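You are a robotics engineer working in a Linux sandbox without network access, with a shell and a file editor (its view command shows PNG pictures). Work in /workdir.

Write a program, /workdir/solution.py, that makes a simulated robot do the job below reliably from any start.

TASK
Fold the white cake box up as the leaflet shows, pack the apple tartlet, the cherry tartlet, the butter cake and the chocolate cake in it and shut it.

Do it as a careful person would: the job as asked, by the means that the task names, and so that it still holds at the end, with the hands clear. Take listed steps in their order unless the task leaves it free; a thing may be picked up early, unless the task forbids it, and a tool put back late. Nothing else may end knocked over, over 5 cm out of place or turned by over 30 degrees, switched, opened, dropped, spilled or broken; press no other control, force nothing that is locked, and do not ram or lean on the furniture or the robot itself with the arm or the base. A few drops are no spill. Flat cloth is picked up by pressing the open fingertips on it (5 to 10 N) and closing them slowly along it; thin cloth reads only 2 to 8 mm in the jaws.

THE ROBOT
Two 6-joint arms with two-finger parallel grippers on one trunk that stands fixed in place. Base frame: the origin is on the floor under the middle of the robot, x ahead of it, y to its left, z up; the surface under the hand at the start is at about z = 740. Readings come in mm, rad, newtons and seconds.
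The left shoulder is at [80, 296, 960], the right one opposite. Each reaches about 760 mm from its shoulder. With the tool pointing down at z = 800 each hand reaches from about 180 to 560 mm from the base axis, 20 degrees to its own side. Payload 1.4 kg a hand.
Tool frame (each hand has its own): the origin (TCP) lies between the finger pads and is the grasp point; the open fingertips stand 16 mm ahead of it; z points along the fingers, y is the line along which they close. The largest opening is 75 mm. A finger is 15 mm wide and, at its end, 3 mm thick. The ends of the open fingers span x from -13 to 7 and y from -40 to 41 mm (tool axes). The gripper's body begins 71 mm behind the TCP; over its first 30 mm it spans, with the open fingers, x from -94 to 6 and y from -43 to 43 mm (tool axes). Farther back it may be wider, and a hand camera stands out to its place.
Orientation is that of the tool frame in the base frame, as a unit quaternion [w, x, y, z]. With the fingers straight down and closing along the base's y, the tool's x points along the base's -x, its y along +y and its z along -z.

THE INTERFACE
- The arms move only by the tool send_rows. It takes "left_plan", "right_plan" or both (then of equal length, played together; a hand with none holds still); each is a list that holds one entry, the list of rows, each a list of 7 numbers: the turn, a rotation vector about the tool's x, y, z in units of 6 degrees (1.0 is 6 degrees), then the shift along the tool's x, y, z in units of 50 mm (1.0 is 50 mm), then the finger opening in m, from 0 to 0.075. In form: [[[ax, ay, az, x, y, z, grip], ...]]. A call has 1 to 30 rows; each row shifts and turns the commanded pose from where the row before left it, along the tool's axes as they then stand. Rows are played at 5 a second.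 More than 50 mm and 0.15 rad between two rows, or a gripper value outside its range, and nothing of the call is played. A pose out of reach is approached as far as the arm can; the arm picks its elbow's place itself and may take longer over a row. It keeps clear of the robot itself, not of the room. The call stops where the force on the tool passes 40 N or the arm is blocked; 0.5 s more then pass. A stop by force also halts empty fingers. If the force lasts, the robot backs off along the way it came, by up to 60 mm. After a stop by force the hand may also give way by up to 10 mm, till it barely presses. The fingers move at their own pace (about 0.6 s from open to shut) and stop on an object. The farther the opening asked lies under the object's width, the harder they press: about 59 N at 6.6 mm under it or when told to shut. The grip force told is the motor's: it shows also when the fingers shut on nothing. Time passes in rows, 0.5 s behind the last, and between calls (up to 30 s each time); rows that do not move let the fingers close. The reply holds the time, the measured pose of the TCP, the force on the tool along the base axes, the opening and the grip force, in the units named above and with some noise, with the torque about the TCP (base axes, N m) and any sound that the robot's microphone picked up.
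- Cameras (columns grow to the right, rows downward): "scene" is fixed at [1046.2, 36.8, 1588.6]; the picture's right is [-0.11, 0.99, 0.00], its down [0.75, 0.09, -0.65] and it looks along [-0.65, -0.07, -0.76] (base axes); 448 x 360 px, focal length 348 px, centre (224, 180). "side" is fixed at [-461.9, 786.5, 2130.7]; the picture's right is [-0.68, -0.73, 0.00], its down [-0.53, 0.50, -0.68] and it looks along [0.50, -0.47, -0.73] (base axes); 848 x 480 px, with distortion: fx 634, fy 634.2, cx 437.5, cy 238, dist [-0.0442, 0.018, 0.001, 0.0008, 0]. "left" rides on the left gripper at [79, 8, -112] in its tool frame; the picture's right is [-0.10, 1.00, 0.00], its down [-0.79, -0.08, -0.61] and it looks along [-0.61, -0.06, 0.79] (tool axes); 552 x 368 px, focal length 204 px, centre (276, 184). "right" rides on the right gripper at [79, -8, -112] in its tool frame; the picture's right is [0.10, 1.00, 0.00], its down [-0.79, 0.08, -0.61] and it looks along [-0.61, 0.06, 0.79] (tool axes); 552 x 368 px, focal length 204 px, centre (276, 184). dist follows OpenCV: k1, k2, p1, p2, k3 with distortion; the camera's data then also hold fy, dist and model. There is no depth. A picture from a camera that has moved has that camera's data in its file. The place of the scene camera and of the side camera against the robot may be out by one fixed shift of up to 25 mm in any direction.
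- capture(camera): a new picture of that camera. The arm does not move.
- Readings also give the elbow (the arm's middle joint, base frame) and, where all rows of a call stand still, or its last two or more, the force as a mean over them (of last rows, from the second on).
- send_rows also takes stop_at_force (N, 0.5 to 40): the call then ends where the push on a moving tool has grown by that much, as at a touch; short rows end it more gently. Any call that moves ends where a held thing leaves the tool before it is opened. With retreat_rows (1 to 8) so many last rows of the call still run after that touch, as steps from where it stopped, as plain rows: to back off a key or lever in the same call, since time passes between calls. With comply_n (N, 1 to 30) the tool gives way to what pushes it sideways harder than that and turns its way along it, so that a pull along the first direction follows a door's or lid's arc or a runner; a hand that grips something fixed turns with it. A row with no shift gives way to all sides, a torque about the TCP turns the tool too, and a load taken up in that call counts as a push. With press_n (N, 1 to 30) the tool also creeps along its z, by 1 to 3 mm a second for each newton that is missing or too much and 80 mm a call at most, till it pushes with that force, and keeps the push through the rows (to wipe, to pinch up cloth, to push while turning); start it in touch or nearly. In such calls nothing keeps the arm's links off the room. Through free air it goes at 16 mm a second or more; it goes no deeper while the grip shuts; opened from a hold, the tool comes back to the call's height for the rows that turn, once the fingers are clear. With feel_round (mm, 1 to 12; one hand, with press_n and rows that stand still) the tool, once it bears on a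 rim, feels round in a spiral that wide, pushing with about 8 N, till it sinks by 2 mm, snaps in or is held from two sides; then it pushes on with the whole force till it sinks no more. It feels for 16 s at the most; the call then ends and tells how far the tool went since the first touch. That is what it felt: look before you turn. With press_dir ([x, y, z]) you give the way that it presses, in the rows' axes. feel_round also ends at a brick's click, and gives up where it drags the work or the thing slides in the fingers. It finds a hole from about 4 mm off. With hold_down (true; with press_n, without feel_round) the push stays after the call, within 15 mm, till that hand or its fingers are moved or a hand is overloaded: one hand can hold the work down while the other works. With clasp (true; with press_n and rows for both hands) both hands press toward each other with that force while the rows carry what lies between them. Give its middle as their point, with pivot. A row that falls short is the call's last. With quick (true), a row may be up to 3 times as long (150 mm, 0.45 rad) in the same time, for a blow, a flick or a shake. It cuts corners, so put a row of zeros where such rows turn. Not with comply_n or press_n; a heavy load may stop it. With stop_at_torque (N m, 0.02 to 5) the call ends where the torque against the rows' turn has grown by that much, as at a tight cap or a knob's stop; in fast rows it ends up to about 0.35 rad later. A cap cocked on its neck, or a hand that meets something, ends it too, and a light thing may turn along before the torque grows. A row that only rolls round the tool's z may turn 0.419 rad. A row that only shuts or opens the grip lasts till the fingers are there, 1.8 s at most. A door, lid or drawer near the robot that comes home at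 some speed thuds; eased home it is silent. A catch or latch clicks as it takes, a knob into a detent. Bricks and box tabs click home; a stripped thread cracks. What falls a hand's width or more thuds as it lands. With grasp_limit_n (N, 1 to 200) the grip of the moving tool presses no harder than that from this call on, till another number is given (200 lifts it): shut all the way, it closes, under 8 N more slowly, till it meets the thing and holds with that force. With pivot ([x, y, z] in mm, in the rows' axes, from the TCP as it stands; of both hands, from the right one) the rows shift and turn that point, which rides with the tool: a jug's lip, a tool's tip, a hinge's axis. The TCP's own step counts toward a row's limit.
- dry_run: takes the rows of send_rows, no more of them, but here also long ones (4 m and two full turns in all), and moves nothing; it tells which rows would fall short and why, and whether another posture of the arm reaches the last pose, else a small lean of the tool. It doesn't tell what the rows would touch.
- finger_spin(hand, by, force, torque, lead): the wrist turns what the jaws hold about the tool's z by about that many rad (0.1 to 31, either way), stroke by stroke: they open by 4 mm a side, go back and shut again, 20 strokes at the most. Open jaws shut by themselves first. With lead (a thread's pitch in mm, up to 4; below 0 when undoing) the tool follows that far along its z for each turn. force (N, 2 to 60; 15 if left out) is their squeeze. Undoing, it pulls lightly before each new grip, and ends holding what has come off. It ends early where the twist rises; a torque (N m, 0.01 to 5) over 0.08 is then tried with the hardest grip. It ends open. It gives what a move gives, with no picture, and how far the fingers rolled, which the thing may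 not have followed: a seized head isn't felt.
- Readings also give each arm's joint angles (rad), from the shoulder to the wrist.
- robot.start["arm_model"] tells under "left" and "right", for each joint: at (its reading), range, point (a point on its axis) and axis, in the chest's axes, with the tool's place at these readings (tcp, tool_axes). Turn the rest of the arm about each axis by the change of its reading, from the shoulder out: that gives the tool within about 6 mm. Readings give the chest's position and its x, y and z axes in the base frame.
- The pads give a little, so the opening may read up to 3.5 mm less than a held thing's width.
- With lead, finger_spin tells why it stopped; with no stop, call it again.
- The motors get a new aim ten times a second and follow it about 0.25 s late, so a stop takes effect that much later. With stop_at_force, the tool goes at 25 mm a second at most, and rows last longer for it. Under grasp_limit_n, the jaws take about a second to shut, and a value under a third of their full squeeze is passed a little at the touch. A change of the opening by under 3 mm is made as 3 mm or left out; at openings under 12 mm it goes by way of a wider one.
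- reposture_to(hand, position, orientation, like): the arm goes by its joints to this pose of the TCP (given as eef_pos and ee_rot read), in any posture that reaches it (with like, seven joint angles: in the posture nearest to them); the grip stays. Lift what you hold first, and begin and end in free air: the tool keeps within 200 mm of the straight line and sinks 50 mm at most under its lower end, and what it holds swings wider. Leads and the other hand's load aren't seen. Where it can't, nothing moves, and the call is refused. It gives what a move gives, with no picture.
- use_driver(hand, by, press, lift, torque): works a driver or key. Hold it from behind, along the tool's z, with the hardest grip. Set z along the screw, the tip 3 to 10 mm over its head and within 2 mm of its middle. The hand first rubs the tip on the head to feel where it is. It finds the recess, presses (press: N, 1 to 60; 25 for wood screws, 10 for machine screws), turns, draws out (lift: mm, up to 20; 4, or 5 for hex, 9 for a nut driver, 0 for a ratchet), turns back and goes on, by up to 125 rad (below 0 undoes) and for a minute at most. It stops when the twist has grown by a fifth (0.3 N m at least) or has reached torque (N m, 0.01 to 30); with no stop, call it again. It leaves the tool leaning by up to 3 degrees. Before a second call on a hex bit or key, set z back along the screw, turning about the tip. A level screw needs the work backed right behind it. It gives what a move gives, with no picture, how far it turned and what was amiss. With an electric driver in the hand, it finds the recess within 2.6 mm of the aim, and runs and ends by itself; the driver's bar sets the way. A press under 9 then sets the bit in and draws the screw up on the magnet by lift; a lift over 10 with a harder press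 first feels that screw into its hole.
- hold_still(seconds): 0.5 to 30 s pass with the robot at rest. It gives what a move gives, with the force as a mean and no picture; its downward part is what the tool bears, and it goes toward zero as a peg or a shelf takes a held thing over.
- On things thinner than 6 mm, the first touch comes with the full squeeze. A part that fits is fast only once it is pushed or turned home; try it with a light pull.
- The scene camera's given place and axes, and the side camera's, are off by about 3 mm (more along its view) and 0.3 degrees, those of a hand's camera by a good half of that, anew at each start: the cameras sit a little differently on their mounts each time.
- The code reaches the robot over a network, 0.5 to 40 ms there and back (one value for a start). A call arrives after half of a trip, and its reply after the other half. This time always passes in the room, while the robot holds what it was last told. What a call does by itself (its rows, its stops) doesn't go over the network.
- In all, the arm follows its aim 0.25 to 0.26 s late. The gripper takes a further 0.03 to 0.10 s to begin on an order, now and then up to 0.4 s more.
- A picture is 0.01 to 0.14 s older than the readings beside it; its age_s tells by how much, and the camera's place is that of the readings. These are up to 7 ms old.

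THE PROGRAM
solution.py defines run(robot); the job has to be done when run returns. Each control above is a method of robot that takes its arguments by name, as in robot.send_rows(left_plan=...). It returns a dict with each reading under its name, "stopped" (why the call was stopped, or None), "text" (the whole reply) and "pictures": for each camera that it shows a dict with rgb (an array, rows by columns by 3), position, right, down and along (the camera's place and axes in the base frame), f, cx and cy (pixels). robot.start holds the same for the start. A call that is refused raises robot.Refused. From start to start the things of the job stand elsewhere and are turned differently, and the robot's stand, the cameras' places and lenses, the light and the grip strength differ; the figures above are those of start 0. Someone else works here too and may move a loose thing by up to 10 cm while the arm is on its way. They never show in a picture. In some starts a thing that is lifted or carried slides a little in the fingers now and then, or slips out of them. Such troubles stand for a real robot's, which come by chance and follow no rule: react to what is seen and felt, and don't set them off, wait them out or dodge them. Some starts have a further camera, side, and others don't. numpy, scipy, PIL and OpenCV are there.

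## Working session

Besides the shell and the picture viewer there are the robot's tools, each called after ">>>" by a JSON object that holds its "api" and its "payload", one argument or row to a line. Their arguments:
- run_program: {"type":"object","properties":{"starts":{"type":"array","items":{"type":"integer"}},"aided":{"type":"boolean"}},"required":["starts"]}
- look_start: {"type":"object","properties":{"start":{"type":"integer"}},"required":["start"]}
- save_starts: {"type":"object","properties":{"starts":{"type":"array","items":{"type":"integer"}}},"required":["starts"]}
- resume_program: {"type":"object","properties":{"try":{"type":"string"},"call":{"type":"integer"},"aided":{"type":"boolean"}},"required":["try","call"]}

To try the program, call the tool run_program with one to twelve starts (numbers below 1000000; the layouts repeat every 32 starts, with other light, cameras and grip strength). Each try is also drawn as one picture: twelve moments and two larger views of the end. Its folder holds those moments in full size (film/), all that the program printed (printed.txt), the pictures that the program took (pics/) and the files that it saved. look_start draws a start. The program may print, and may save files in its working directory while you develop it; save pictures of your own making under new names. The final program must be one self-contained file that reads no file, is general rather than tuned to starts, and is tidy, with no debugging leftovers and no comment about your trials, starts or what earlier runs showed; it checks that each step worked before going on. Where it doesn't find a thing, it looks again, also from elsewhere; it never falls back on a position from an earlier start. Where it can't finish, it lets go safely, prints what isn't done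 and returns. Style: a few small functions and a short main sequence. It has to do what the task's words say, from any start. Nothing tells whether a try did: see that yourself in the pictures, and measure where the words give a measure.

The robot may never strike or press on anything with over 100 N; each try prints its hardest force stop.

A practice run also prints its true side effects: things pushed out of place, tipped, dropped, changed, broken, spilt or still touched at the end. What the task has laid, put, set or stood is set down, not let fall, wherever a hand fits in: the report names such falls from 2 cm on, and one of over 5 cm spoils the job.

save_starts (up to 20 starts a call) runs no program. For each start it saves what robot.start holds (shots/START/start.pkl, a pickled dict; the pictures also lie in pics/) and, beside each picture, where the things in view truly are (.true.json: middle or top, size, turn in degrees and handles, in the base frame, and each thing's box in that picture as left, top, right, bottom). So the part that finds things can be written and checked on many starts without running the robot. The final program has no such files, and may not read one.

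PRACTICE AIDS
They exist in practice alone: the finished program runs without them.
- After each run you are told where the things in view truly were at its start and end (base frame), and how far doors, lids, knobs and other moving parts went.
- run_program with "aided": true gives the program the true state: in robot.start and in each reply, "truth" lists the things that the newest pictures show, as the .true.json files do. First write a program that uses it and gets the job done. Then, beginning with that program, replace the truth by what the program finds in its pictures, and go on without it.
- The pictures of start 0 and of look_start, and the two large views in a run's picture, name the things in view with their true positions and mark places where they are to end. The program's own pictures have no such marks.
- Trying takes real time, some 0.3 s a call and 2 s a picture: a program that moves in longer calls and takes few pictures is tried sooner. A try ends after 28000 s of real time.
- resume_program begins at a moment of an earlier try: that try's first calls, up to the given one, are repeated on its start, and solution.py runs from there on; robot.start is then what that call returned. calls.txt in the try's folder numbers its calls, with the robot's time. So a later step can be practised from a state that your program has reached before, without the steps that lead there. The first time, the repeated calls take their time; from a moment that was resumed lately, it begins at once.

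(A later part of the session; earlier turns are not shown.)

>>> {"api": "run_program", "payload": {
  "starts": [46,79,112,145,178,211,245,278,314,348,383,386],
  "aided": true
}}

```text
start 46: the program ran to its end; ended at 1510 s after 595 calls; force stops 0; side effects: none; picture: runs/057_start46/film.png
truly, at the start (base frame, mm): white cake box middle [416.0, 178.0, 741.0], turned -73.0 degrees; apple tartlet middle [404.0, 394.0, 757.0], turned 62.0 degrees; white cake box inside top [418.0, 179.0, 743.0], turned -73.0 degrees; cherry tartlet middle [328.0, 434.0, 757.0], turned 102.0 degrees; butter cake middle [415.0, -206.0, 757.0], turned 65.0 degrees; chocolate cake middle [437.0, -123.0, 757.0], turned 105.0 degrees; white cake box right front ear middle [354.0, 44.0, 741.0], turned to -0.0 degrees (shut 90.0, open 0.0); white cake box inner wall middle [272.0, 133.0, 741.0], turned to 0.0 degrees (shut 90.0, open 0.0); white cake box wall top middle [297.0, 141.0, 741.0], turned to -0.0 degrees (shut 90.0, open 0.0); white cake box front wall middle [323.0, 149.0, 741.0], turned to -0.0 degrees (shut 90.0, open 0.0); white cake box right side middle [449.0, 73.0, 741.0], turned to 0.0 degrees (shut 90.0, open 0.0); cake board middle [426.0, -164.0, 744.0], turned -15.0 degrees; tartlet board middle [366.0, 414.0, 744.0], turned 62.0 degrees; white cake box left front ear middle [288.0, 254.0, 741.0], turned to -0.0 degrees (shut 90.0, open 0.0); white cake box right back ear middle [542.0, 103.0, 741.0], turned to 0.0 degrees (shut 90.0, open 0.0); white cake box left side middle [383.0, 284.0, 741.0], turned to 0.0 degrees (shut 90.0, open 0.0)
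truly, at the end (base frame, mm): white cake box middle [399.0, 12.0, 742.0], turned -57.0 degrees; apple tartlet middle [404.0, 394.0, 757.0], turned 62.0 degrees; white cake box inside top [400.0, 13.0, 743.0], turned -57.0 degrees; cherry tartlet middle [328.0, 434.0, 757.0], turned 102.0 degrees; butter cake middle [433.0, -221.0, 757.0], turned 44.0 degrees; chocolate cake middle [483.0, -151.0, 757.0], turned 84.0 degrees; tartlet board middle [366.0, 414.0, 744.0], turned 62.0 degrees; white cake box inner wall middle [309.0, -46.0, 802.0], turned to 41.0 degrees (shut 90.0, open 0.0); white cake box right front ear middle [375.0, -83.0, 773.0], turned to 88.5 degrees (shut 90.0, open 0.0); cake board middle [458.0, -187.0, 744.0], turned -36.0 degrees; white cake box left side middle [350.0, 88.0, 765.0], turned to 81.0 degrees (shut 90.0, open 0.0); white cake box wall top middle [306.0, -48.0, 777.0], turned to 17.8 degrees (shut 90.0, open 0.0); white cake box left back ear middle [426.0, 106.0, 769.0], turned to 83.9 degrees (shut 90.0, open 0.0); white cake box front wall middle [322.0, -38.0, 758.0], turned to 43.4 degrees (shut 90.0, open 0.0); white cake box left front ear middle [305.0, 24.0, 769.0], turned to 86.9 degrees (shut 90.0, open 0.0); white cake box right side middle [450.0, -68.0, 764.0], turned to 70.3 degrees (shut 90.0, open 0.0)
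truly, parts that move: white cake box right front ear turns from 90 (shut) to 0 (open) degrees: -0 at the start, -4.4 to 150.9 on the way, 88.5 at the end; white cake box inner wall turns from 90 (shut) to 0 (open) degrees: 0 at the start, 0 to 111.7 on the way, 41 at the end; white cake box wall top turns from 90 (shut) to 0 (open) degrees: -0 at the start, -5.6 to 77.6 on the way, 17.8 at the end; white cake box front wall turns from 90 (shut) to 0 (open) degrees: -0 at the start, -1.6 to 92.6 on the way, 43.4 at the end; white cake box right side turns from 90 (shut) to 0 (open) degrees: 0 at the start, 0 to 136.6 on the way, 70.3 at the end; white cake box left front ear turns from 90 (shut) to 0 (open) degrees: -0 at the start, -8.7 to 148 on the way, 86.9 at the end; white cake box right back ear turns from 90 (shut) to 0 (open) degrees: 0 at the start, -4.4 to 149.7 on the way, 86.7 at the end; white cake box left side turns from 90 (shut) to 0 (open) degrees: 0 at the start, 0 to 138.7 on the way, 81 at the end
Not done: close front tabs
Not done: lock tabs
Not done: pry right wing
Not done: pry left wing
Not done: bend right wing
Not done: bend left wing
Not done: fold flap flap
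Not done: pack cakes
Not done: shut lid

start 79: the program ran to its end; ended at 1327 s after 554 calls; force stops 0; side effects: none; picture: runs/057_start79/film.png
truly, at the start (base frame, mm): white cake box middle [325.0, 109.0, 741.0], turned -98.0 degrees; apple tartlet middle [424.0, 459.0, 757.0], turned 160.0 degrees; white cake box inside top [327.0, 109.0, 743.0], turned -98.0 degrees; cherry tartlet middle [394.0, 379.0, 757.0], turned -160.0 degrees; butter cake middle [312.0, -136.0, 757.0], turned -11.0 degrees; chocolate cake middle [398.0, -138.0, 757.0], turned 29.0 degrees; white cake box right side middle [310.0, 0.0, 741.0], turned to 0.0 degrees (shut 90.0, open 0.0); white cake box right front ear middle [211.0, 14.0, 741.0], turned to -0.0 degrees (shut 90.0, open 0.0); white cake box right back ear middle [406.0, -14.0, 741.0], turned to 0.0 degrees (shut 90.0, open 0.0); white cake box front wall middle [228.0, 123.0, 741.0], turned to -0.0 degrees (shut 90.0, open 0.0); cake board middle [355.0, -137.0, 744.0], turned -91.0 degrees; white cake box wall top middle [202.0, 126.0, 741.0], turned to -0.0 degrees (shut 90.0, open 0.0); white cake box left side middle [341.0, 218.0, 741.0], turned to 0.0 degrees (shut 90.0, open 0.0); white cake box left front ear middle [242.0, 232.0, 741.0], turned to -0.0 degrees (shut 90.0, open 0.0); white cake box inner wall middle [176.0, 130.0, 741.0], turned to 0.0 degrees (shut 90.0, open 0.0); white cake box back wall middle [422.0, 95.0, 741.0], turned to -0.0 degrees (shut 90.0, open 0.0)
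truly, at the end (base frame, mm): white cake box middle [316.0, 22.0, 742.0], turned -91.0 degrees; apple tartlet middle [424.0, 459.0, 757.0], turned 160.0 degrees; white cake box inside top [317.0, 21.0, 743.0], turned -91.0 degrees; cherry tartlet middle [394.0, 379.0, 757.0], turned -160.0 degrees; butter cake middle [312.0, -136.0, 757.0], turned -11.0 degrees; chocolate cake middle [398.0, -138.0, 757.0], turned 29.0 degrees; white cake box left side middle [318.0, 107.0, 765.0], turned to 91.6 degrees (shut 90.0, open 0.0); tartlet board middle [409.0, 419.0, 744.0], turned 160.0 degrees; cake board middle [355.0, -137.0, 744.0], turned -91.0 degrees; white cake box left front ear middle [246.0, 80.0, 764.0], turned to 89.6 degrees (shut 90.0, open 0.0); white cake box right side middle [314.0, -65.0, 765.0], turned to 89.2 degrees (shut 90.0, open 0.0); white cake box left back ear middle [387.0, 79.0, 764.0], turned to 91.6 degrees (shut 90.0, open 0.0); white cake box wall top middle [245.0, 23.0, 789.0], turned to 89.6 degrees (shut 90.0, open 0.0); white cake box right front ear middle [243.0, -35.0, 765.0], turned to 89.6 degrees (shut 90.0, open 0.0); white cake box inner wall middle [248.0, 23.0, 765.0], turned to 89.6 degrees (shut 90.0, open 0.0); white cake box front wall middle [241.0, 23.0, 765.0], turned to 89.4 degrees (shut 90.0, open 0.0)
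truly, parts that move: white cake box right side turns from 90 (shut) to 0 (open) degrees: 0 at the start, 0 to 138.5 on the way, 89.2 at the end; white cake box right front ear turns from 90 (shut) to 0 (open) degrees: -0 at the start, -8.2 to 150.2 on the way, 89.6 at the end; white cake box right back ear turns from 90 (shut) to 0 (open) degrees: 0 at the start, -8.2 to 155.5 on the way, 91.2 at the end; white cake box front wall turns from 90 (shut) to 0 (open) degrees: -0 at the start, -0.1 to 92.4 on the way, 89.4 at the end; white cake box wall top turns from 90 (shut) to 0 (open) degrees: -0 at the start, -0.1 to 96.5 on the way, 89.6 at the end; white cake box left side turns from 90 (shut) to 0 (open) degrees: 0 at the start, 0 to 137.5 on the way, 91.6 at the end; white cake box left front ear turns from 90 (shut) to 0 (open) degrees: -0 at the start, -6.3 to 155.5 on the way, 89.6 at the end; white cake box inner wall turns from 90 (shut) to 0 (open) degrees: 0 at the start, 0 to 108.3 on the way, 89.6 at the end
Not done: fold flap flap
Not done: pack cakes
Not done: shut lid

start 112: the program ran to its end; ended at 1511 s after 669 calls; force stops 0; side effects: none; picture: runs/057_start112/film.png
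truly, at the start (base frame, mm): white cake box middle [411.0, -59.0, 741.0], turned -57.0 degrees; apple tartlet middle [329.0, 325.0, 757.0], turned -151.0 degrees; white cake box inside top [412.0, -58.0, 743.0], turned -57.0 degrees; cherry tartlet middle [371.0, 250.0, 757.0], turned -111.0 degrees; butter cake middle [403.0, -383.0, 757.0], turned 173.0 degrees; chocolate cake middle [317.0, -388.0, 757.0], turned -147.0 degrees; white cake box left front ear middle [267.0, -22.0, 741.0], turned to -0.0 degrees (shut 90.0, open 0.0); white cake box left side middle [350.0, 33.0, 741.0], turned to 0.0 degrees (shut 90.0, open 0.0); white cake box right front ear middle [387.0, -206.0, 741.0], turned to -0.0 degrees (shut 90.0, open 0.0); white cake box inner wall middle [284.0, -142.0, 741.0], turned to 0.0 degrees (shut 90.0, open 0.0); white cake box wall top middle [307.0, -127.0, 741.0], turned to -0.0 degrees (shut 90.0, open 0.0); white cake box front wall middle [329.0, -112.0, 741.0], turned to -0.0 degrees (shut 90.0, open 0.0); white cake box left back ear middle [432.0, 86.0, 741.0], turned to 0.0 degrees (shut 90.0, open 0.0); cake board middle [360.0, -385.0, 744.0], turned 93.0 degrees; white cake box right side middle [471.0, -151.0, 741.0], turned to 0.0 degrees (shut 90.0, open 0.0); white cake box back wall middle [493.0, -5.0, 741.0], turned to -0.0 degrees (shut 90.0, open 0.0)
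truly, at the end (base frame, mm): white cake box middle [454.0, 10.0, 741.0], turned 1.0 degrees; apple tartlet middle [417.0, 41.0, 752.0], turned -148.0 degrees; white cake box inside top [454.0, 11.0, 743.0], turned 1.0 degrees; cherry tartlet middle [491.0, -18.0, 752.0], turned -145.0 degrees; butter cake middle [491.0, 41.0, 752.0], turned -117.0 degrees; chocolate cake middle [418.0, -20.0, 752.0], turned -36.0 degrees; tartlet board middle [350.0, 287.0, 744.0], turned -151.0 degrees; cake board middle [360.0, -385.0, 744.0], turned 93.0 degrees; white cake box left back ear middle [393.0, 80.0, 765.0], turned to 89.4 degrees (shut 90.0, open 0.0); white cake box left front ear middle [397.0, -62.0, 765.0], turned to 89.6 degrees (shut 90.0, open 0.0); white cake box back wall middle [453.0, 85.0, 765.0], turned to 87.4 degrees (shut 90.0, open 0.0); white cake box wall top middle [455.0, -61.0, 789.0], turned to 89.2 degrees (shut 90.0, open 0.0); white cake box front wall middle [455.0, -65.0, 765.0], turned to 89.4 degrees (shut 90.0, open 0.0); white cake box left lid wing middle [372.0, 13.0, 769.0], turned to 90.4 degrees (shut 90.0, open 0.0); white cake box inner wall middle [455.0, -58.0, 765.0], turned to 91.3 degrees (shut 90.0, open 0.0); white cake box lid flap middle [455.0, -54.0, 766.0], turned to 84.4 degrees (shut 90.0, open 0.0)
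truly, parts that move: white cake box left front ear turns from 90 (shut) to 0 (open) degrees: -0 at the start, -9.1 to 155.3 on the way, 89.6 at the end; white cake box left side turns from 90 (shut) to 0 (open) degrees: 0 at the start, 0 to 138.9 on the way, 89.4 at the end; white cake box right front ear turns from 90 (shut) to 0 (open) degrees: -0 at the start, -14 to 154.9 on the way, 89.6 at the end; white cake box inner wall turns from 90 (shut) to 0 (open) degrees: 0 at the start, 0 to 108.5 on the way, 91.3 at the end; white cake box wall top turns from 90 (shut) to 0 (open) degrees: -0 at the start, -0 to 96.7 on the way, 89.2 at the end; white cake box front wall turns from 90 (shut) to 0 (open) degrees: -0 at the start, -3.6 to 92 on the way, 89.4 at the end; white cake box left back ear turns from 90 (shut) to 0 (open) degrees: 0 at the start, -9.1 to 156.5 on the way, 89.4 at the end; white cake box right side turns from 90 (shut) to 0 (open) degrees: 0 at the start, 0 to 141.2 on the way, 91.6 at the end

start 145: the program ran to its end; ended at 1574 s after 694 calls; force stops 0; side effects: none; picture: runs/057_start145/film.png
truly, at the start (base frame, mm): white cake box middle [395.0, 28.0, 741.0], turned -55.0 degrees; apple tartlet middle [317.0, 274.0, 757.0], turned 40.0 degrees; white cake box inside top [396.0, 29.0, 743.0], turned -55.0 degrees; cherry tartlet middle [262.0, 341.0, 757.0], turned 80.0 degrees; butter cake middle [434.0, -327.0, 757.0], turned 122.0 degrees; chocolate cake middle [377.0, -262.0, 757.0], turned 162.0 degrees; white cake box left back ear middle [412.0, 174.0, 741.0], turned to 0.0 degrees (shut 90.0, open 0.0); white cake box left side middle [332.0, 119.0, 741.0], turned to 0.0 degrees (shut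 90.0, open 0.0); white cake box right front ear middle [375.0, -119.0, 741.0], turned to -0.0 degrees (shut 90.0, open 0.0); cake board middle [405.0, -295.0, 744.0], turned 42.0 degrees; white cake box back wall middle [475.0, 84.0, 741.0], turned to -0.0 degrees (shut 90.0, open 0.0); white cake box left lid wing middle [497.0, 220.0, 741.0], turned to 0.0 degrees (shut 90.0, open 0.0); white cake box inner wall middle [270.0, -57.0, 741.0], turned to 0.0 degrees (shut 90.0, open 0.0); white cake box wall top middle [292.0, -42.0, 741.0], turned to -0.0 degrees (shut 90.0, open 0.0); white cake box left front ear middle [250.0, 62.0, 741.0], turned to -0.0 degrees (shut 90.0, open 0.0); white cake box right side middle [457.0, -62.0, 741.0], turned to 0.0 degrees (shut 90.0, open 0.0)
truly, at the end (base frame, mm): white cake box middle [405.0, -2.0, 741.0], turned -20.0 degrees; apple tartlet middle [383.0, 38.0, 752.0], turned -114.0 degrees; white cake box inside top [406.0, 0.0, 743.0], turned -20.0 degrees; cherry tartlet middle [363.0, -15.0, 752.0], turned 51.0 degrees; butter cake middle [449.0, 16.0, 752.0], turned 166.0 degrees; chocolate cake middle [425.0, -43.0, 752.0], turned -155.0 degrees; tartlet board middle [289.0, 308.0, 744.0], turned 39.0 degrees; cake board middle [405.0, -295.0, 744.0], turned 42.0 degrees; white cake box wall top middle [381.0, -69.0, 789.0], turned to 88.5 degrees (shut 90.0, open 0.0); white cake box left back ear middle [374.0, 85.0, 764.0], turned to 89.8 degrees (shut 90.0, open 0.0); white cake box front wall middle [380.0, -72.0, 765.0], turned to 89.4 degrees (shut 90.0, open 0.0); white cake box left front ear middle [328.0, -49.0, 764.0], turned to 89.6 degrees (shut 90.0, open 0.0); white cake box inner wall middle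 [382.0, -65.0, 766.0], turned to 91.7 degrees (shut 90.0, open 0.0); white cake box lid flap middle [383.0, -61.0, 767.0], turned to 84.9 degrees (shut 90.0, open 0.0); white cake box right front ear middle [434.0, -88.0, 765.0], turned to 89.6 degrees (shut 90.0, open 0.0); white cake box left lid wing middle [330.0, 30.0, 769.0], turned to 90.3 degrees (shut 90.0, open 0.0)
truly, parts that move: white cake box left back ear turns from 90 (shut) to 0 (open) degrees: 0 at the start, -13.2 to 156.4 on the way, 89.8 at the end; white cake box left side turns from 90 (shut) to 0 (open) degrees: 0 at the start, 0 to 140.9 on the way, 91.6 at the end; white cake box right front ear turns from 90 (shut) to 0 (open) degrees: -0 at the start, -4 to 154.8 on the way, 89.6 at the end; white cake box back wall turns from 90 (shut) to 0 (open) degrees: -0 at the start, -8.1 to 90.6 on the way, 87.4 at the end; white cake box left lid wing turns from 90 (shut) to 0 (open) degrees: 0 at the start, 0 to 153.3 on the way, 90.3 at the end; white cake box inner wall turns from 90 (shut) to 0 (open) degrees: 0 at the start, 0 to 108.3 on the way, 91.7 at the end; white cake box wall top turns from 90 (shut) to 0 (open) degrees: -0 at the start, -0.1 to 89.6 on the way, 88.5 at the end; white cake box left front ear turns from 90 (shut) to 0 (open) degrees: -0 at the start, -13.2 to 153.5 on the way, 89.6 at the end

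start 178: the program ran to its end; ended at 1391 s after 600 calls; force stops 1, the hardest at 46 N; side effects: none; picture: runs/057_start178/film.png
truly, at the start (base frame, mm): white cake box middle [338.0, 122.0, 741.0], turned -99.0 degrees; apple tartlet middle [317.0, 435.0, 757.0], turned -167.0 degrees; white cake box inside top [340.0, 122.0, 743.0], turned -99.0 degrees; cherry tartlet middle [337.0, 352.0, 757.0], turned -127.0 degrees; butter cake middle [373.0, -150.0, 757.0], turned -115.0 degrees; chocolate cake middle [351.0, -233.0, 757.0], turned -75.0 degrees; white cake box right side middle [320.0, 13.0, 741.0], turned to 0.0 degrees (shut 90.0, open 0.0); white cake box right front ear middle [222.0, 30.0, 741.0], turned to -0.0 degrees (shut 90.0, open 0.0); white cake box right back ear middle [416.0, -2.0, 741.0], turned to 0.0 degrees (shut 90.0, open 0.0); white cake box front wall middle [242.0, 138.0, 741.0], turned to -0.0 degrees (shut 90.0, open 0.0); white cake box wall top middle [215.0, 143.0, 741.0], turned to -0.0 degrees (shut 90.0, open 0.0); white cake box left front ear middle [258.0, 247.0, 741.0], turned to -0.0 degrees (shut 90.0, open 0.0); white cake box left side middle [356.0, 231.0, 741.0], turned to 0.0 degrees (shut 90.0, open 0.0); white cake box inner wall middle [189.0, 147.0, 741.0], turned to 0.0 degrees (shut 90.0, open 0.0); cake board middle [362.0, -191.0, 744.0], turned 165.0 degrees; white cake box back wall middle [435.0, 106.0, 741.0], turned to -0.0 degrees (shut 90.0, open 0.0)
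truly, at the end (base frame, mm): white cake box middle [512.0, 162.0, 742.0], turned -62.0 degrees; apple tartlet middle [317.0, 435.0, 757.0], turned -167.0 degrees; white cake box inside top [514.0, 163.0, 743.0], turned -62.0 degrees; cherry tartlet middle [337.0, 352.0, 757.0], turned -127.0 degrees; butter cake middle [373.0, -150.0, 757.0], turned -115.0 degrees; chocolate cake middle [351.0, -233.0, 757.0], turned -75.0 degrees; tartlet board middle [327.0, 394.0, 744.0], turned -167.0 degrees; cake board middle [362.0, -191.0, 744.0], turned 165.0 degrees; white cake box left front ear middle [420.0, 183.0, 770.0], turned to 89.5 degrees (shut 90.0, open 0.0); white cake box left side middle [469.0, 242.0, 765.0], turned to 79.7 degrees (shut 90.0, open 0.0); white cake box inner wall middle [418.0, 112.0, 806.0], turned to 26.2 degrees (shut 90.0, open 0.0); white cake box wall top middle [418.0, 112.0, 780.0], turned to 16.5 degrees (shut 90.0, open 0.0); white cake box front wall middle [433.0, 120.0, 759.0], turned to 49.0 degrees (shut 90.0, open 0.0); white cake box left back ear middle [545.0, 253.0, 769.0], turned to 87.7 degrees (shut 90.0, open 0.0); white cake box right front ear middle [476.0, 62.0, 775.0], turned to 73.7 degrees (shut 90.0, open 0.0); white cake box back wall middle [598.0, 208.0, 741.0], turned to -0.0 degrees (shut 90.0, open 0.0)
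truly, parts that move: white cake box right side turns from 90 (shut) to 0 (open) degrees: 0 at the start, 0 to 137.7 on the way, 65.2 at the end; white cake box right front ear turns from 90 (shut) to 0 (open) degrees: -0 at the start, -6.6 to 155.3 on the way, 73.7 at the end; white cake box right back ear turns from 90 (shut) to 0 (open) degrees: 0 at the start, -6.6 to 156 on the way, 90.4 at the end; white cake box front wall turns from 90 (shut) to 0 (open) degrees: -0 at the start, -0 to 91.6 on the way, 49 at the end; white cake box wall top turns from 90 (shut) to 0 (open) degrees: -0 at the start, -6.1 to 96.9 on the way, 16.5 at the end; white cake box left front ear turns from 90 (shut) to 0 (open) degrees: -0 at the start, -4.3 to 153.9 on the way, 89.5 at the end; white cake box left side turns from 90 (shut) to 0 (open) degrees: 0 at the start, 0 to 136.6 on the way, 79.7 at the end; white cake box inner wall turns from 90 (shut) to 0 (open) degrees: 0 at the start, 0 to 108.2 on the way, 26.2 at the end
Not done: close front tabs
Not done: lock tabs
Not done: pry right wing
Not done: pry left wing
Not done: bend right wing
Not done: bend left wing
Not done: fold flap flap
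Not done: pack cakes
Not done: shut lid

start 211: the program ran to its end; ended at 1281 s after 599 calls; force stops 0; side effects: none; picture: runs/057_start211/film.png
truly, at the start (base frame, mm): white cake box middle [383.0, -23.0, 741.0], turned -105.0 degrees; apple tartlet middle [405.0, 346.0, 757.0], turned -139.0 degrees; white cake box inside top [385.0, -24.0, 743.0], turned -105.0 degrees; cherry tartlet middle [461.0, 281.0, 757.0], turned -99.0 degrees; butter cake middle [371.0, -363.0, 757.0], turned 94.0 degrees; chocolate cake middle [350.0, -279.0, 757.0], turned 134.0 degrees; white cake box right side middle [354.0, -130.0, 741.0], turned to 0.0 degrees (shut 90.0, open 0.0); white cake box left front ear middle [316.0, 109.0, 741.0], turned to -0.0 degrees (shut 90.0, open 0.0); cake board middle [361.0, -321.0, 744.0], turned 14.0 degrees; white cake box right back ear middle [448.0, -155.0, 741.0], turned to 0.0 degrees (shut 90.0, open 0.0); white cake box right front ear middle [258.0, -103.0, 741.0], turned to -0.0 degrees (shut 90.0, open 0.0); white cake box left side middle [412.0, 83.0, 741.0], turned to 0.0 degrees (shut 90.0, open 0.0); white cake box wall top middle [263.0, 9.0, 741.0], turned to -0.0 degrees (shut 90.0, open 0.0); white cake box front wall middle [289.0, 2.0, 741.0], turned to -0.0 degrees (shut 90.0, open 0.0); white cake box inner wall middle [237.0, 16.0, 741.0], turned to 0.0 degrees (shut 90.0, open 0.0); white cake box back wall middle [478.0, -49.0, 741.0], turned to -0.0 degrees (shut 90.0, open 0.0)
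truly, at the end (base frame, mm): white cake box middle [455.0, 16.0, 741.0], turned -178.0 degrees; apple tartlet middle [492.0, -12.0, 752.0], turned 174.0 degrees; white cake box inside top [455.0, 15.0, 743.0], turned -178.0 degrees; cherry tartlet middle [419.0, 46.0, 752.0], turned -155.0 degrees; butter cake middle [491.0, 44.0, 752.0], turned -166.0 degrees; chocolate cake middle [422.0, -16.0, 752.0], turned 62.0 degrees; cake board middle [361.0, -321.0, 744.0], turned 14.0 degrees; tartlet board middle [433.0, 314.0, 744.0], turned -139.0 degrees; white cake box right front ear middle [396.0, 86.0, 765.0], turned to 89.6 degrees (shut 90.0, open 0.0); white cake box wall top middle [453.0, 87.0, 789.0], turned to 89.4 degrees (shut 90.0, open 0.0); white cake box front wall middle [453.0, 91.0, 765.0], turned to 89.4 degrees (shut 90.0, open 0.0); white cake box right back ear middle [397.0, -56.0, 765.0], turned to 89.4 degrees (shut 90.0, open 0.0); white cake box inner wall middle [453.0, 84.0, 765.0], turned to 89.8 degrees (shut 90.0, open 0.0); white cake box lid flap middle [453.0, 79.0, 767.0], turned to 86.0 degrees (shut 90.0, open 0.0); white cake box right side middle [369.0, 14.0, 765.0], turned to 90.2 degrees (shut 90.0, open 0.0); white cake box right lid wing middle [373.0, 9.0, 769.0], turned to 87.9 degrees (shut 90.0, open 0.0)
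truly, parts that move: white cake box right side turns from 90 (shut) to 0 (open) degrees: 0 at the start, 0 to 143.7 on the way, 90.2 at the end; white cake box left front ear turns from 90 (shut) to 0 (open) degrees: -0 at the start, -4.1 to 155.7 on the way, 89.6 at the end; white cake box right back ear turns from 90 (shut) to 0 (open) degrees: 0 at the start, -21 to 151.2 on the way, 89.4 at the end; white cake box right front ear turns from 90 (shut) to 0 (open) degrees: -0 at the start, -21.1 to 155.3 on the way, 89.6 at the end; white cake box left side turns from 90 (shut) to 0 (open) degrees: 0 at the start, 0 to 136.5 on the way, 89.4 at the end; white cake box wall top turns from 90 (shut) to 0 (open) degrees: -0 at the start, -0.1 to 97.5 on the way, 89.4 at the end; white cake box front wall turns from 90 (shut) to 0 (open) degrees: -0 at the start, -1.6 to 91.3 on the way, 89.4 at the end; white cake box inner wall turns from 90 (shut) to 0 (open) degrees: 0 at the start, 0 to 108.6 on the way, 89.8 at the end

start 245: the program ran to its end; ended at 2086 s after 809 calls; force stops 1, the hardest at 40 N; side effects: none; picture: runs/057_start245/film.png
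truly, at the start (base frame, mm): white cake box middle [520.0, 147.0, 741.0], turned 79.0 degrees; apple tartlet middle [630.0, 418.0, 757.0], turned 76.0 degrees; white cake box inside top [518.0, 147.0, 743.0], turned 79.0 degrees; cherry tartlet middle [547.0, 439.0, 757.0], turned 116.0 degrees; butter cake middle [438.0, -338.0, 757.0], turned 60.0 degrees; chocolate cake middle [468.0, -258.0, 757.0], turned 100.0 degrees; white cake box lid flap middle [247.0, 201.0, 741.0], turned to -0.0 degrees (shut 90.0, open 0.0); white cake box lid middle [333.0, 184.0, 741.0], turned to 0.0 degrees (shut 90.0, open 0.0); white cake box left lid wing middle [311.0, 87.0, 741.0], turned to 0.0 degrees (shut 90.0, open 0.0); cake board middle [453.0, -298.0, 744.0], turned -20.0 degrees; white cake box right lid wing middle [350.0, 282.0, 741.0], turned to 0.0 degrees (shut 90.0, open 0.0); white cake box back wall middle [424.0, 166.0, 741.0], turned to -0.0 degrees (shut 90.0, open 0.0); white cake box left back ear middle [403.0, 58.0, 741.0], turned to 0.0 degrees (shut 90.0, open 0.0); white cake box right back ear middle [446.0, 274.0, 741.0], turned to 0.0 degrees (shut 90.0, open 0.0); white cake box left side middle [498.0, 39.0, 741.0], turned to 0.0 degrees (shut 90.0, open 0.0); white cake box right side middle [541.0, 255.0, 741.0], turned to 0.0 degrees (shut 90.0, open 0.0)
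truly, at the end (base frame, mm): white cake box middle [395.0, 2.0, 741.0], turned -20.0 degrees; apple tartlet middle [630.0, 418.0, 757.0], turned 76.0 degrees; white cake box inside top [395.0, 3.0, 743.0], turned -20.0 degrees; cherry tartlet middle [547.0, 439.0, 757.0], turned 116.0 degrees; butter cake middle [438.0, -338.0, 757.0], turned 60.0 degrees; chocolate cake middle [468.0, -258.0, 757.0], turned 100.0 degrees; white cake box left lid wing middle [370.0, 169.0, 836.0], turned to 92.5 degrees (shut 90.0, open 0.0); white cake box lid flap middle [465.0, 191.0, 888.0], turned to 61.0 degrees (shut 90.0, open 0.0); cake board middle [453.0, -298.0, 744.0], turned -20.0 degrees; white cake box lid middle [450.0, 150.0, 821.0], turned to 4.9 degrees (shut 90.0, open 0.0); white cake box wall top middle [370.0, -65.0, 789.0], turned to 88.6 degrees (shut 90.0, open 0.0); white cake box left back ear middle [363.0, 88.0, 764.0], turned to 91.3 degrees (shut 90.0, open 0.0); white cake box front wall middle [369.0, -68.0, 765.0], turned to 89.4 degrees (shut 90.0, open 0.0); white cake box inner wall middle [372.0, -61.0, 766.0], turned to 90.5 degrees (shut 90.0, open 0.0); white cake box left front ear middle [317.0, -45.0, 764.0], turned to 89.6 degrees (shut 90.0, open 0.0); white cake box right front ear middle [424.0, -85.0, 765.0], turned to 89.6 degrees (shut 90.0, open 0.0)
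truly, parts that move: white cake box lid flap turns from 90 (shut) to 0 (open) degrees: -0 at the start, -3.3 to 106.6 on the way, 61 at the end; white cake box lid turns from 90 (shut) to 0 (open) degrees: 0 at the start, -0.2 to 17.1 on the way, 4.9 at the end; white cake box left lid wing turns from 90 (shut) to 0 (open) degrees: 0 at the start, 0 to 156.8 on the way, 92.5 at the end; white cake box right lid wing turns from 90 (shut) to 0 (open) degrees: 0 at the start, -0.1 to 156.3 on the way, 92.1 at the end; white cake box back wall turns from 90 (shut) to 0 (open) degrees: -0 at the start, -4.3 to 40.4 on the way, 40.4 at the end; white cake box left back ear turns from 90 (shut) to 0 (open) degrees: 0 at the start, -5.9 to 155.5 on the way, 91.3 at the end; white cake box right back ear turns from 90 (shut) to 0 (open) degrees: 0 at the start, -8.2 to 150.4 on the way, 88.5 at the end; white cake box left side turns from 90 (shut) to 0 (open) degrees: 0 at the start, 0 to 137.4 on the way, 91.3 at the end
Not done: pack cakes
Not done: shut lid

start 278: the program ran to its end; ended at 1345 s after 639 calls; force stops 0; side effects: none; picture: runs/057_start278/film.png
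truly, at the start (base frame, mm): white cake box middle [386.0, 13.0, 741.0], turned 69.0 degrees; apple tartlet middle [351.0, 392.0, 757.0], turned 172.0 degrees; white cake box inside top [385.0, 13.0, 743.0], turned 69.0 degrees; cherry tartlet middle [339.0, 307.0, 757.0], turned -148.0 degrees; butter cake middle [303.0, -265.0, 757.0], turned -69.0 degrees; chocolate cake middle [348.0, -339.0, 757.0], turned -29.0 degrees; white cake box left side middle [346.0, -90.0, 741.0], turned to 0.0 degrees (shut 90.0, open 0.0); white cake box left back ear middle [256.0, -54.0, 741.0], turned to 0.0 degrees (shut 90.0, open 0.0); white cake box left front ear middle [439.0, -126.0, 741.0], turned to -0.0 degrees (shut 90.0, open 0.0); white cake box back wall middle [295.0, 49.0, 741.0], turned to -0.0 degrees (shut 90.0, open 0.0); white cake box right lid wing middle [243.0, 176.0, 741.0], turned to 0.0 degrees (shut 90.0, open 0.0); white cake box right back ear middle [336.0, 151.0, 741.0], turned to 0.0 degrees (shut 90.0, open 0.0); white cake box left lid wing middle [170.0, -9.0, 741.0], turned to 0.0 degrees (shut 90.0, open 0.0); white cake box front wall middle [477.0, -23.0, 741.0], turned to -0.0 degrees (shut 90.0, open 0.0); white cake box lid middle [209.0, 82.0, 741.0], turned to -0.0 degrees (shut 90.0, open 0.0); white cake box wall top middle [502.0, -33.0, 741.0], turned to -0.0 degrees (shut 90.0, open 0.0)
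truly, at the end (base frame, mm): white cake box middle [389.0, 1.0, 741.0], turned -20.0 degrees; apple tartlet middle [365.0, 43.0, 752.0], turned 85.0 degrees; white cake box inside top [390.0, 3.0, 743.0], turned -20.0 degrees; cherry tartlet middle [344.0, -12.0, 752.0], turned 90.0 degrees; butter cake middle [434.0, 20.0, 752.0], turned -21.0 degrees; chocolate cake middle [409.0, -38.0, 752.0], turned 29.0 degrees; cake board middle [326.0, -302.0, 744.0], turned -149.0 degrees; tartlet board middle [345.0, 350.0, 744.0], turned 172.0 degrees; white cake box left back ear middle [357.0, 88.0, 765.0], turned to 89.5 degrees (shut 90.0, open 0.0); white cake box wall top middle [365.0, -66.0, 789.0], turned to 90.0 degrees (shut 90.0, open 0.0); white cake box front wall middle [363.0, -69.0, 765.0], turned to 89.4 degrees (shut 90.0, open 0.0); white cake box left front ear middle [311.0, -46.0, 765.0], turned to 89.6 degrees (shut 90.0, open 0.0); white cake box inner wall middle [366.0, -62.0, 765.0], turned to 89.9 degrees (shut 90.0, open 0.0); white cake box lid flap middle [367.0, -59.0, 766.0], turned to 86.4 degrees (shut 90.0, open 0.0); white cake box left lid wing middle [314.0, 32.0, 769.0], turned to 92.7 degrees (shut 90.0, open 0.0); white cake box left side middle [308.0, 31.0, 765.0], turned to 89.3 degrees (shut 90.0, open 0.0)
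truly, parts that move: white cake box left side turns from 90 (shut) to 0 (open) degrees: 0 at the start, 0 to 137.8 on the way, 89.3 at the end; white cake box left back ear turns from 90 (shut) to 0 (open) degrees: 0 at the start, -6.9 to 156.5 on the way, 89.5 at the end; white cake box left front ear turns from 90 (shut) to 0 (open) degrees: -0 at the start, -6.9 to 153.2 on the way, 89.6 at the end; white cake box back wall turns from 90 (shut) to 0 (open) degrees: -0 at the start, -3.1 to 90.6 on the way, 88.6 at the end; white cake box right lid wing turns from 90 (shut) to 0 (open) degrees: 0 at the start, 0 to 161.7 on the way, 95.2 at the end; white cake box right back ear turns from 90 (shut) to 0 (open) degrees: 0 at the start, -9.7 to 156.4 on the way, 89.5 at the end; white cake box left lid wing turns from 90 (shut) to 0 (open) degrees: 0 at the start, 0 to 159.7 on the way, 92.7 at the end; white cake box front wall turns from 90 (shut) to 0 (open) degrees: -0 at the start, -0.5 to 91.5 on the way, 89.4 at the end

start 314: the program ran to its end; ended at 1207 s after 560 calls; force stops 0; side effects: none; picture: runs/057_start314/film.png
truly, at the start (base frame, mm): white cake box middle [358.0, 48.0, 741.0], turned 161.0 degrees; apple tartlet middle [350.0, 440.0, 757.0], turned -156.0 degrees; white cake box inside top [358.0, 47.0, 743.0], turned 161.0 degrees; cherry tartlet middle [386.0, 361.0, 757.0], turned -116.0 degrees; butter cake middle [530.0, -313.0, 757.0], turned -178.0 degrees; chocolate cake middle [446.0, -332.0, 757.0], turned -138.0 degrees; white cake box lid middle [297.0, -132.0, 741.0], turned to 0.0 degrees (shut 90.0, open 0.0); white cake box back wall middle [327.0, -44.0, 741.0], turned to -0.0 degrees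 (shut 90.0, open 0.0); white cake box left lid wing middle [391.0, -167.0, 741.0], turned to 0.0 degrees (shut 90.0, open 0.0); white cake box lid flap middle [269.0, -215.0, 741.0], turned to 0.0 degrees (shut 90.0, open 0.0); white cake box right lid wing middle [202.0, -103.0, 741.0], turned to 0.0 degrees (shut 90.0, open 0.0); white cake box left back ear middle [431.0, -79.0, 741.0], turned to 0.0 degrees (shut 90.0, open 0.0); white cake box right front ear middle [286.0, 178.0, 741.0], turned to -0.0 degrees (shut 90.0, open 0.0); white cake box right back ear middle [223.0, -8.0, 741.0], turned to 0.0 degrees (shut 90.0, open 0.0); white cake box right side middle [254.0, 84.0, 741.0], turned to 0.0 degrees (shut 90.0, open 0.0); white cake box front wall middle [390.0, 141.0, 741.0], turned to -0.0 degrees (shut 90.0, open 0.0)
truly, at the end (base frame, mm): white cake box middle [453.0, 3.0, 741.0], turned -179.0 degrees; apple tartlet middle [488.0, -21.0, 752.0], turned 51.0 degrees; white cake box inside top [453.0, 2.0, 743.0], turned -179.0 degrees; cherry tartlet middle [416.0, 36.0, 752.0], turned 160.0 degrees; butter cake middle [415.0, -31.0, 752.0], turned 124.0 degrees; chocolate cake middle [484.0, 33.0, 752.0], turned -70.0 degrees; tartlet board middle [368.0, 401.0, 744.0], turned -156.0 degrees; cake board middle [488.0, -323.0, 744.0], turned 102.0 degrees; white cake box right back ear middle [394.0, -68.0, 764.0], turned to 89.5 degrees (shut 90.0, open 0.0); white cake box right front ear middle [396.0, 74.0, 764.0], turned to 89.6 degrees (shut 90.0, open 0.0); white cake box wall top middle [452.0, 74.0, 789.0], turned to 90.2 degrees (shut 90.0, open 0.0); white cake box back wall middle [454.0, -72.0, 765.0], turned to 87.4 degrees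 (shut 90.0, open 0.0); white cake box front wall middle [452.0, 78.0, 765.0], turned to 89.5 degrees (shut 90.0, open 0.0); white cake box inner wall middle [452.0, 71.0, 765.0], turned to 90.2 degrees (shut 90.0, open 0.0); white cake box lid flap middle [452.0, 67.0, 767.0], turned to 84.5 degrees (shut 90.0, open 0.0); white cake box right lid wing middle [371.0, -2.0, 769.0], turned to 89.5 degrees (shut 90.0, open 0.0)
truly, parts that move: white cake box lid turns from 90 (shut) to 0 (open) degrees: 0 at the start, -0.3 to 93.8 on the way, 93.7 at the end; white cake box back wall turns from 90 (shut) to 0 (open) degrees: -0 at the start, -2.6 to 90.6 on the way, 87.4 at the end; white cake box left lid wing turns from 90 (shut) to 0 (open) degrees: 0 at the start, 0 to 154.5 on the way, 90.2 at the end; white cake box lid flap turns from 90 (shut) to 0 (open) degrees: 0 at the start, -3.6 to 112.4 on the way, 84.5 at the end; white cake box right lid wing turns from 90 (shut) to 0 (open) degrees: 0 at the start, 0 to 151.8 on the way, 89.5 at the end; white cake box left back ear turns from 90 (shut) to 0 (open) degrees: 0 at the start, -18.9 to 149.9 on the way, 89.4 at the end; white cake box right front ear turns from 90 (shut) to 0 (open) degrees: -0 at the start, -19.9 to 155.5 on the way, 89.6 at the end; white cake box right back ear turns from 90 (shut) to 0 (open) degrees: 0 at the start, -22.1 to 155.5 on the way, 89.5 at the end

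start 348: the program ran to its end; ended at 1409 s after 553 calls; force stops 0; side effects: none; picture: runs/057_start348/film.png
truly, at the start (base frame, mm): white cake box middle [449.0, 65.0, 741.0], turned -108.0 degrees; apple tartlet middle [496.0, 427.0, 757.0], turned -86.0 degrees; white cake box inside top [450.0, 64.0, 743.0], turned -108.0 degrees; cherry tartlet middle [581.0, 434.0, 757.0], turned -46.0 degrees; butter cake middle [556.0, -252.0, 757.0], turned -102.0 degrees; chocolate cake middle [552.0, -338.0, 757.0], turned -62.0 degrees; white cake box left front ear middle [388.0, 200.0, 741.0], turned to -0.0 degrees (shut 90.0, open 0.0); white cake box wall top middle [330.0, 103.0, 741.0], turned to -0.0 degrees (shut 90.0, open 0.0); white cake box front wall middle [356.0, 95.0, 741.0], turned to -0.0 degrees (shut 90.0, open 0.0); white cake box inner wall middle [305.0, 111.0, 741.0], turned to 0.0 degrees (shut 90.0, open 0.0); white cake box left side middle [483.0, 169.0, 741.0], turned to 0.0 degrees (shut 90.0, open 0.0); white cake box right front ear middle [320.0, -9.0, 741.0], turned to -0.0 degrees (shut 90.0, open 0.0); white cake box right side middle [415.0, -40.0, 741.0], turned to 0.0 degrees (shut 90.0, open 0.0); white cake box left back ear middle [575.0, 139.0, 741.0], turned to 0.0 degrees (shut 90.0, open 0.0); white cake box back wall middle [542.0, 34.0, 741.0], turned to -0.0 degrees (shut 90.0, open 0.0); white cake box right back ear middle [507.0, -70.0, 741.0], turned to 0.0 degrees (shut 90.0, open 0.0)
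truly, at the end (base frame, mm): white cake box middle [434.0, 2.0, 742.0], turned -129.0 degrees; apple tartlet middle [496.0, 427.0, 757.0], turned -86.0 degrees; white cake box inside top [435.0, 1.0, 743.0], turned -129.0 degrees; cherry tartlet middle [581.0, 434.0, 757.0], turned -46.0 degrees; butter cake middle [584.0, -287.0, 757.0], turned -111.0 degrees; chocolate cake middle [568.0, -372.0, 757.0], turned -70.0 degrees; white cake box inner wall middle [337.0, 79.0, 781.0], turned to 28.2 degrees (shut 90.0, open 0.0); white cake box wall top middle [339.0, 78.0, 755.0], turned to 47.1 degrees (shut 90.0, open 0.0); white cake box right side middle [378.0, -69.0, 765.0], turned to 81.3 degrees (shut 90.0, open 0.0); white cake box left front ear middle [413.0, 94.0, 767.0], turned to 83.8 degrees (shut 90.0, open 0.0); white cake box right back ear middle [449.0, -92.0, 769.0], turned to 91.0 degrees (shut 90.0, open 0.0); white cake box front wall middle [358.0, 62.0, 747.0], turned to 13.1 degrees (shut 90.0, open 0.0); white cake box right lid wing middle [523.0, -197.0, 742.0], turned to 1.1 degrees (shut 90.0, open 0.0); white cake box right front ear middle [340.0, -2.0, 769.0], turned to 88.4 degrees (shut 90.0, open 0.0); cake board middle [578.0, -334.0, 744.0], turned 169.0 degrees; tartlet board middle [539.0, 430.0, 744.0], turned -86.0 degrees
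truly, parts that move: white cake box left front ear turns from 90 (shut) to 0 (open) degrees: -0 at the start, -29 to 153.7 on the way, 83.8 at the end; white cake box wall top turns from 90 (shut) to 0 (open) degrees: -0 at the start, -0.2 to 85.5 on the way, 47.1 at the end; white cake box front wall turns from 90 (shut) to 0 (open) degrees: -0 at the start, -18.4 to 94.9 on the way, 13.1 at the end; white cake box inner wall turns from 90 (shut) to 0 (open) degrees: 0 at the start, 0 to 46.8 on the way, 28.2 at the end; white cake box left side turns from 90 (shut) to 0 (open) degrees: 0 at the start, 0 to 147 on the way, 86.9 at the end; white cake box right front ear turns from 90 (shut) to 0 (open) degrees: -0 at the start, -6.4 to 156.4 on the way, 88.4 at the end; white cake box right side turns from 90 (shut) to 0 (open) degrees: 0 at the start, 0 to 137.6 on the way, 81.3 at the end; white cake box left back ear turns from 90 (shut) to 0 (open) degrees: 0 at the start, -28.9 to 149.4 on the way, 86.9 at the end
Not done: close front tabs
Not done: lock tabs
Not done: pry right wing
Not done: pry left wing
Not done: bend right wing
Not done: bend left wing
Not done: fold flap flap
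Not done: pack cakes
Not done: shut lid

start 383: the program ran to its end; ended at 1530 s after 632 calls; force stops 3, the hardest at 50 N; side effects: none; picture: runs/057_start383/film.png
truly, at the start (base frame, mm): white cake box middle [359.0, 65.0, 741.0], turned -88.0 degrees; apple tartlet middle [528.0, 269.0, 757.0], turned 71.0 degrees; white cake box inside top [360.0, 65.0, 743.0], turned -88.0 degrees; cherry tartlet middle [446.0, 297.0, 757.0], turned 111.0 degrees; butter cake middle [345.0, -238.0, 757.0], turned 3.0 degrees; chocolate cake middle [429.0, -218.0, 757.0], turned 43.0 degrees; white cake box left side middle [355.0, 175.0, 741.0], turned to 0.0 degrees (shut 90.0, open 0.0); white cake box left front ear middle [255.0, 171.0, 741.0], turned to -0.0 degrees (shut 90.0, open 0.0); white cake box right front ear middle [263.0, -49.0, 741.0], turned to -0.0 degrees (shut 90.0, open 0.0); white cake box left back ear middle [452.0, 178.0, 741.0], turned to 0.0 degrees (shut 90.0, open 0.0); white cake box right side middle [362.0, -45.0, 741.0], turned to 0.0 degrees (shut 90.0, open 0.0); tartlet board middle [487.0, 283.0, 744.0], turned 71.0 degrees; white cake box front wall middle [261.0, 61.0, 741.0], turned to -0.0 degrees (shut 90.0, open 0.0); white cake box wall top middle [234.0, 60.0, 741.0], turned to -0.0 degrees (shut 90.0, open 0.0); white cake box inner wall middle [208.0, 59.0, 741.0], turned to -0.0 degrees (shut 90.0, open 0.0); white cake box back wall middle [456.0, 68.0, 741.0], turned to -0.0 degrees (shut 90.0, open 0.0)
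truly, at the end (base frame, mm): white cake box middle [420.0, 27.0, 741.0], turned -110.0 degrees; apple tartlet middle [528.0, 269.0, 757.0], turned 71.0 degrees; white cake box inside top [421.0, 27.0, 743.0], turned -110.0 degrees; cherry tartlet middle [446.0, 297.0, 757.0], turned 111.0 degrees; butter cake middle [345.0, -238.0, 757.0], turned 3.0 degrees; chocolate cake middle [429.0, -218.0, 757.0], turned 43.0 degrees; cake board middle [387.0, -228.0, 744.0], turned -77.0 degrees; white cake box left front ear middle [373.0, 110.0, 770.0], turned to 88.1 degrees (shut 90.0, open 0.0); tartlet board middle [487.0, 283.0, 744.0], turned 71.0 degrees; white cake box wall top middle [324.0, 62.0, 783.0], turned to 33.3 degrees (shut 90.0, open 0.0); white cake box inner wall middle [344.0, 55.0, 795.0], turned to 71.2 degrees (shut 90.0, open 0.0); white cake box front wall middle [337.0, 57.0, 761.0], turned to 54.3 degrees (shut 90.0, open 0.0); white cake box left side middle [451.0, 112.0, 765.0], turned to 79.9 degrees (shut 90.0, open 0.0); white cake box right side middle [389.0, -56.0, 765.0], turned to 85.8 degrees (shut 90.0, open 0.0); white cake box right front ear middle [332.0, -4.0, 767.0], turned to 88.6 degrees (shut 90.0, open 0.0); white cake box right back ear middle [466.0, -55.0, 767.0], turned to 88.0 degrees (shut 90.0, open 0.0)
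truly, parts that move: white cake box left side turns from 90 (shut) to 0 (open) degrees: 0 at the start, 0 to 135.5 on the way, 79.9 at the end; white cake box left front ear turns from 90 (shut) to 0 (open) degrees: -0 at the start, -2.2 to 155.9 on the way, 88.1 at the end; white cake box right front ear turns from 90 (shut) to 0 (open) degrees: -0 at the start, -25.4 to 150.9 on the way, 88.6 at the end; white cake box left back ear turns from 90 (shut) to 0 (open) degrees: 0 at the start, -2.2 to 150.9 on the way, 87.1 at the end; white cake box right side turns from 90 (shut) to 0 (open) degrees: 0 at the start, 0 to 145.4 on the way, 85.8 at the end; white cake box front wall turns from 90 (shut) to 0 (open) degrees: -0 at the start, -0 to 94.4 on the way, 54.3 at the end; white cake box wall top turns from 90 (shut) to 0 (open) degrees: -0 at the start, -0 to 60.4 on the way, 33.3 at the end; white cake box inner wall turns from 90 (shut) to 0 (open) degrees: -0 at the start, -0 to 121.3 on the way, 71.2 at the end
Not done: close front tabs
Not done: lock tabs
Not done: pry right wing
Not done: pry left wing
Not done: bend right wing
Not done: bend left wing
Not done: fold flap flap
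Not done: pack cakes
Not done: shut lid

start 386: the program ran to its end; ended at 1810 s after 931 calls; force stops 1, the hardest at 40 N; side effects: none; picture: runs/057_start386/film.png
truly, at the start (base frame, mm): white cake box middle [473.0, 197.0, 741.0], turned -70.0 degrees; apple tartlet middle [453.0, 519.0, 757.0], turned -161.0 degrees; white cake box inside top [474.0, 198.0, 743.0], turned -70.0 degrees; cherry tartlet middle [481.0, 438.0, 757.0], turned -121.0 degrees; butter cake middle [591.0, -238.0, 757.0], turned 120.0 degrees; chocolate cake middle [536.0, -172.0, 757.0], turned 160.0 degrees; tartlet board middle [467.0, 478.0, 744.0], turned -161.0 degrees; white cake box left front ear middle [341.0, 266.0, 741.0], turned to -0.0 degrees (shut 90.0, open 0.0); cake board middle [563.0, -205.0, 744.0], turned 40.0 degrees; white cake box left side middle [434.0, 301.0, 741.0], turned to 0.0 degrees (shut 90.0, open 0.0); white cake box left back ear middle [526.0, 334.0, 741.0], turned to 0.0 degrees (shut 90.0, open 0.0)
truly, at the end (base frame, mm): white cake box middle [385.0, -57.0, 741.0], turned -17.0 degrees; apple tartlet middle [358.0, -17.0, 752.0], turned 88.0 degrees; white cake box inside top [386.0, -55.0, 743.0], turned -17.0 degrees; cherry tartlet middle [408.0, -95.0, 752.0], turned 120.0 degrees; butter cake middle [428.0, -36.0, 752.0], turned 170.0 degrees; chocolate cake middle [340.0, -73.0, 752.0], turned -167.0 degrees; white cake box wall top middle [365.0, -125.0, 789.0], turned to 89.0 degrees (shut 90.0, open 0.0); white cake box left front ear middle [310.0, -108.0, 765.0], turned to 89.6 degrees (shut 90.0, open 0.0); white cake box front wall middle [364.0, -128.0, 765.0], turned to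 89.4 degrees (shut 90.0, open 0.0); white cake box inner wall middle [366.0, -121.0, 765.0], turned to 90.1 degrees (shut 90.0, open 0.0); white cake box lid flap middle [367.0, -117.0, 767.0], turned to 86.3 degrees (shut 90.0, open 0.0); white cake box right front ear middle [420.0, -141.0, 765.0], turned to 89.6 degrees (shut 90.0, open 0.0); white cake box lid middle [387.0, -50.0, 787.0], turned to 93.4 degrees (shut 90.0, open 0.0); white cake box left side middle [302.0, -32.0, 765.0], turned to 89.4 degrees (shut 90.0, open 0.0); white cake box left lid wing middle [307.0, -29.0, 769.0], turned to 87.7 degrees (shut 90.0, open 0.0); tartlet board middle [467.0, 478.0, 744.0], turned -161.0 degrees
truly, parts that move: white cake box left front ear turns from 90 (shut) to 0 (open) degrees: -0 at the start, -8.9 to 156 on the way, 89.6 at the end; white cake box left side turns from 90 (shut) to 0 (open) degrees: 0 at the start, 0 to 138.7 on the way, 89.4 at the end; white cake box left back ear turns from 90 (shut) to 0 (open) degrees: 0 at the start, -8.8 to 155.6 on the way, 89.4 at the end; white cake box right front ear turns from 90 (shut) to 0 (open) degrees: -0 at the start, -5.7 to 149.8 on the way, 89.6 at the end; white cake box inner wall turns from 90 (shut) to 0 (open) degrees: 0 at the start, 0 to 110.2 on the way, 90.1 at the end; white cake box wall top turns from 90 (shut) to 0 (open) degrees: -0 at the start, -0.2 to 97.4 on the way, 89 at the end; white cake box front wall turns from 90 (shut) to 0 (open) degrees: -0 at the start, -0.2 to 92.6 on the way, 89.4 at the end; white cake box back wall turns from 90 (shut) to 0 (open) degrees: -0 at the start, -6.7 to 90.6 on the way, 87.6 at the end
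```

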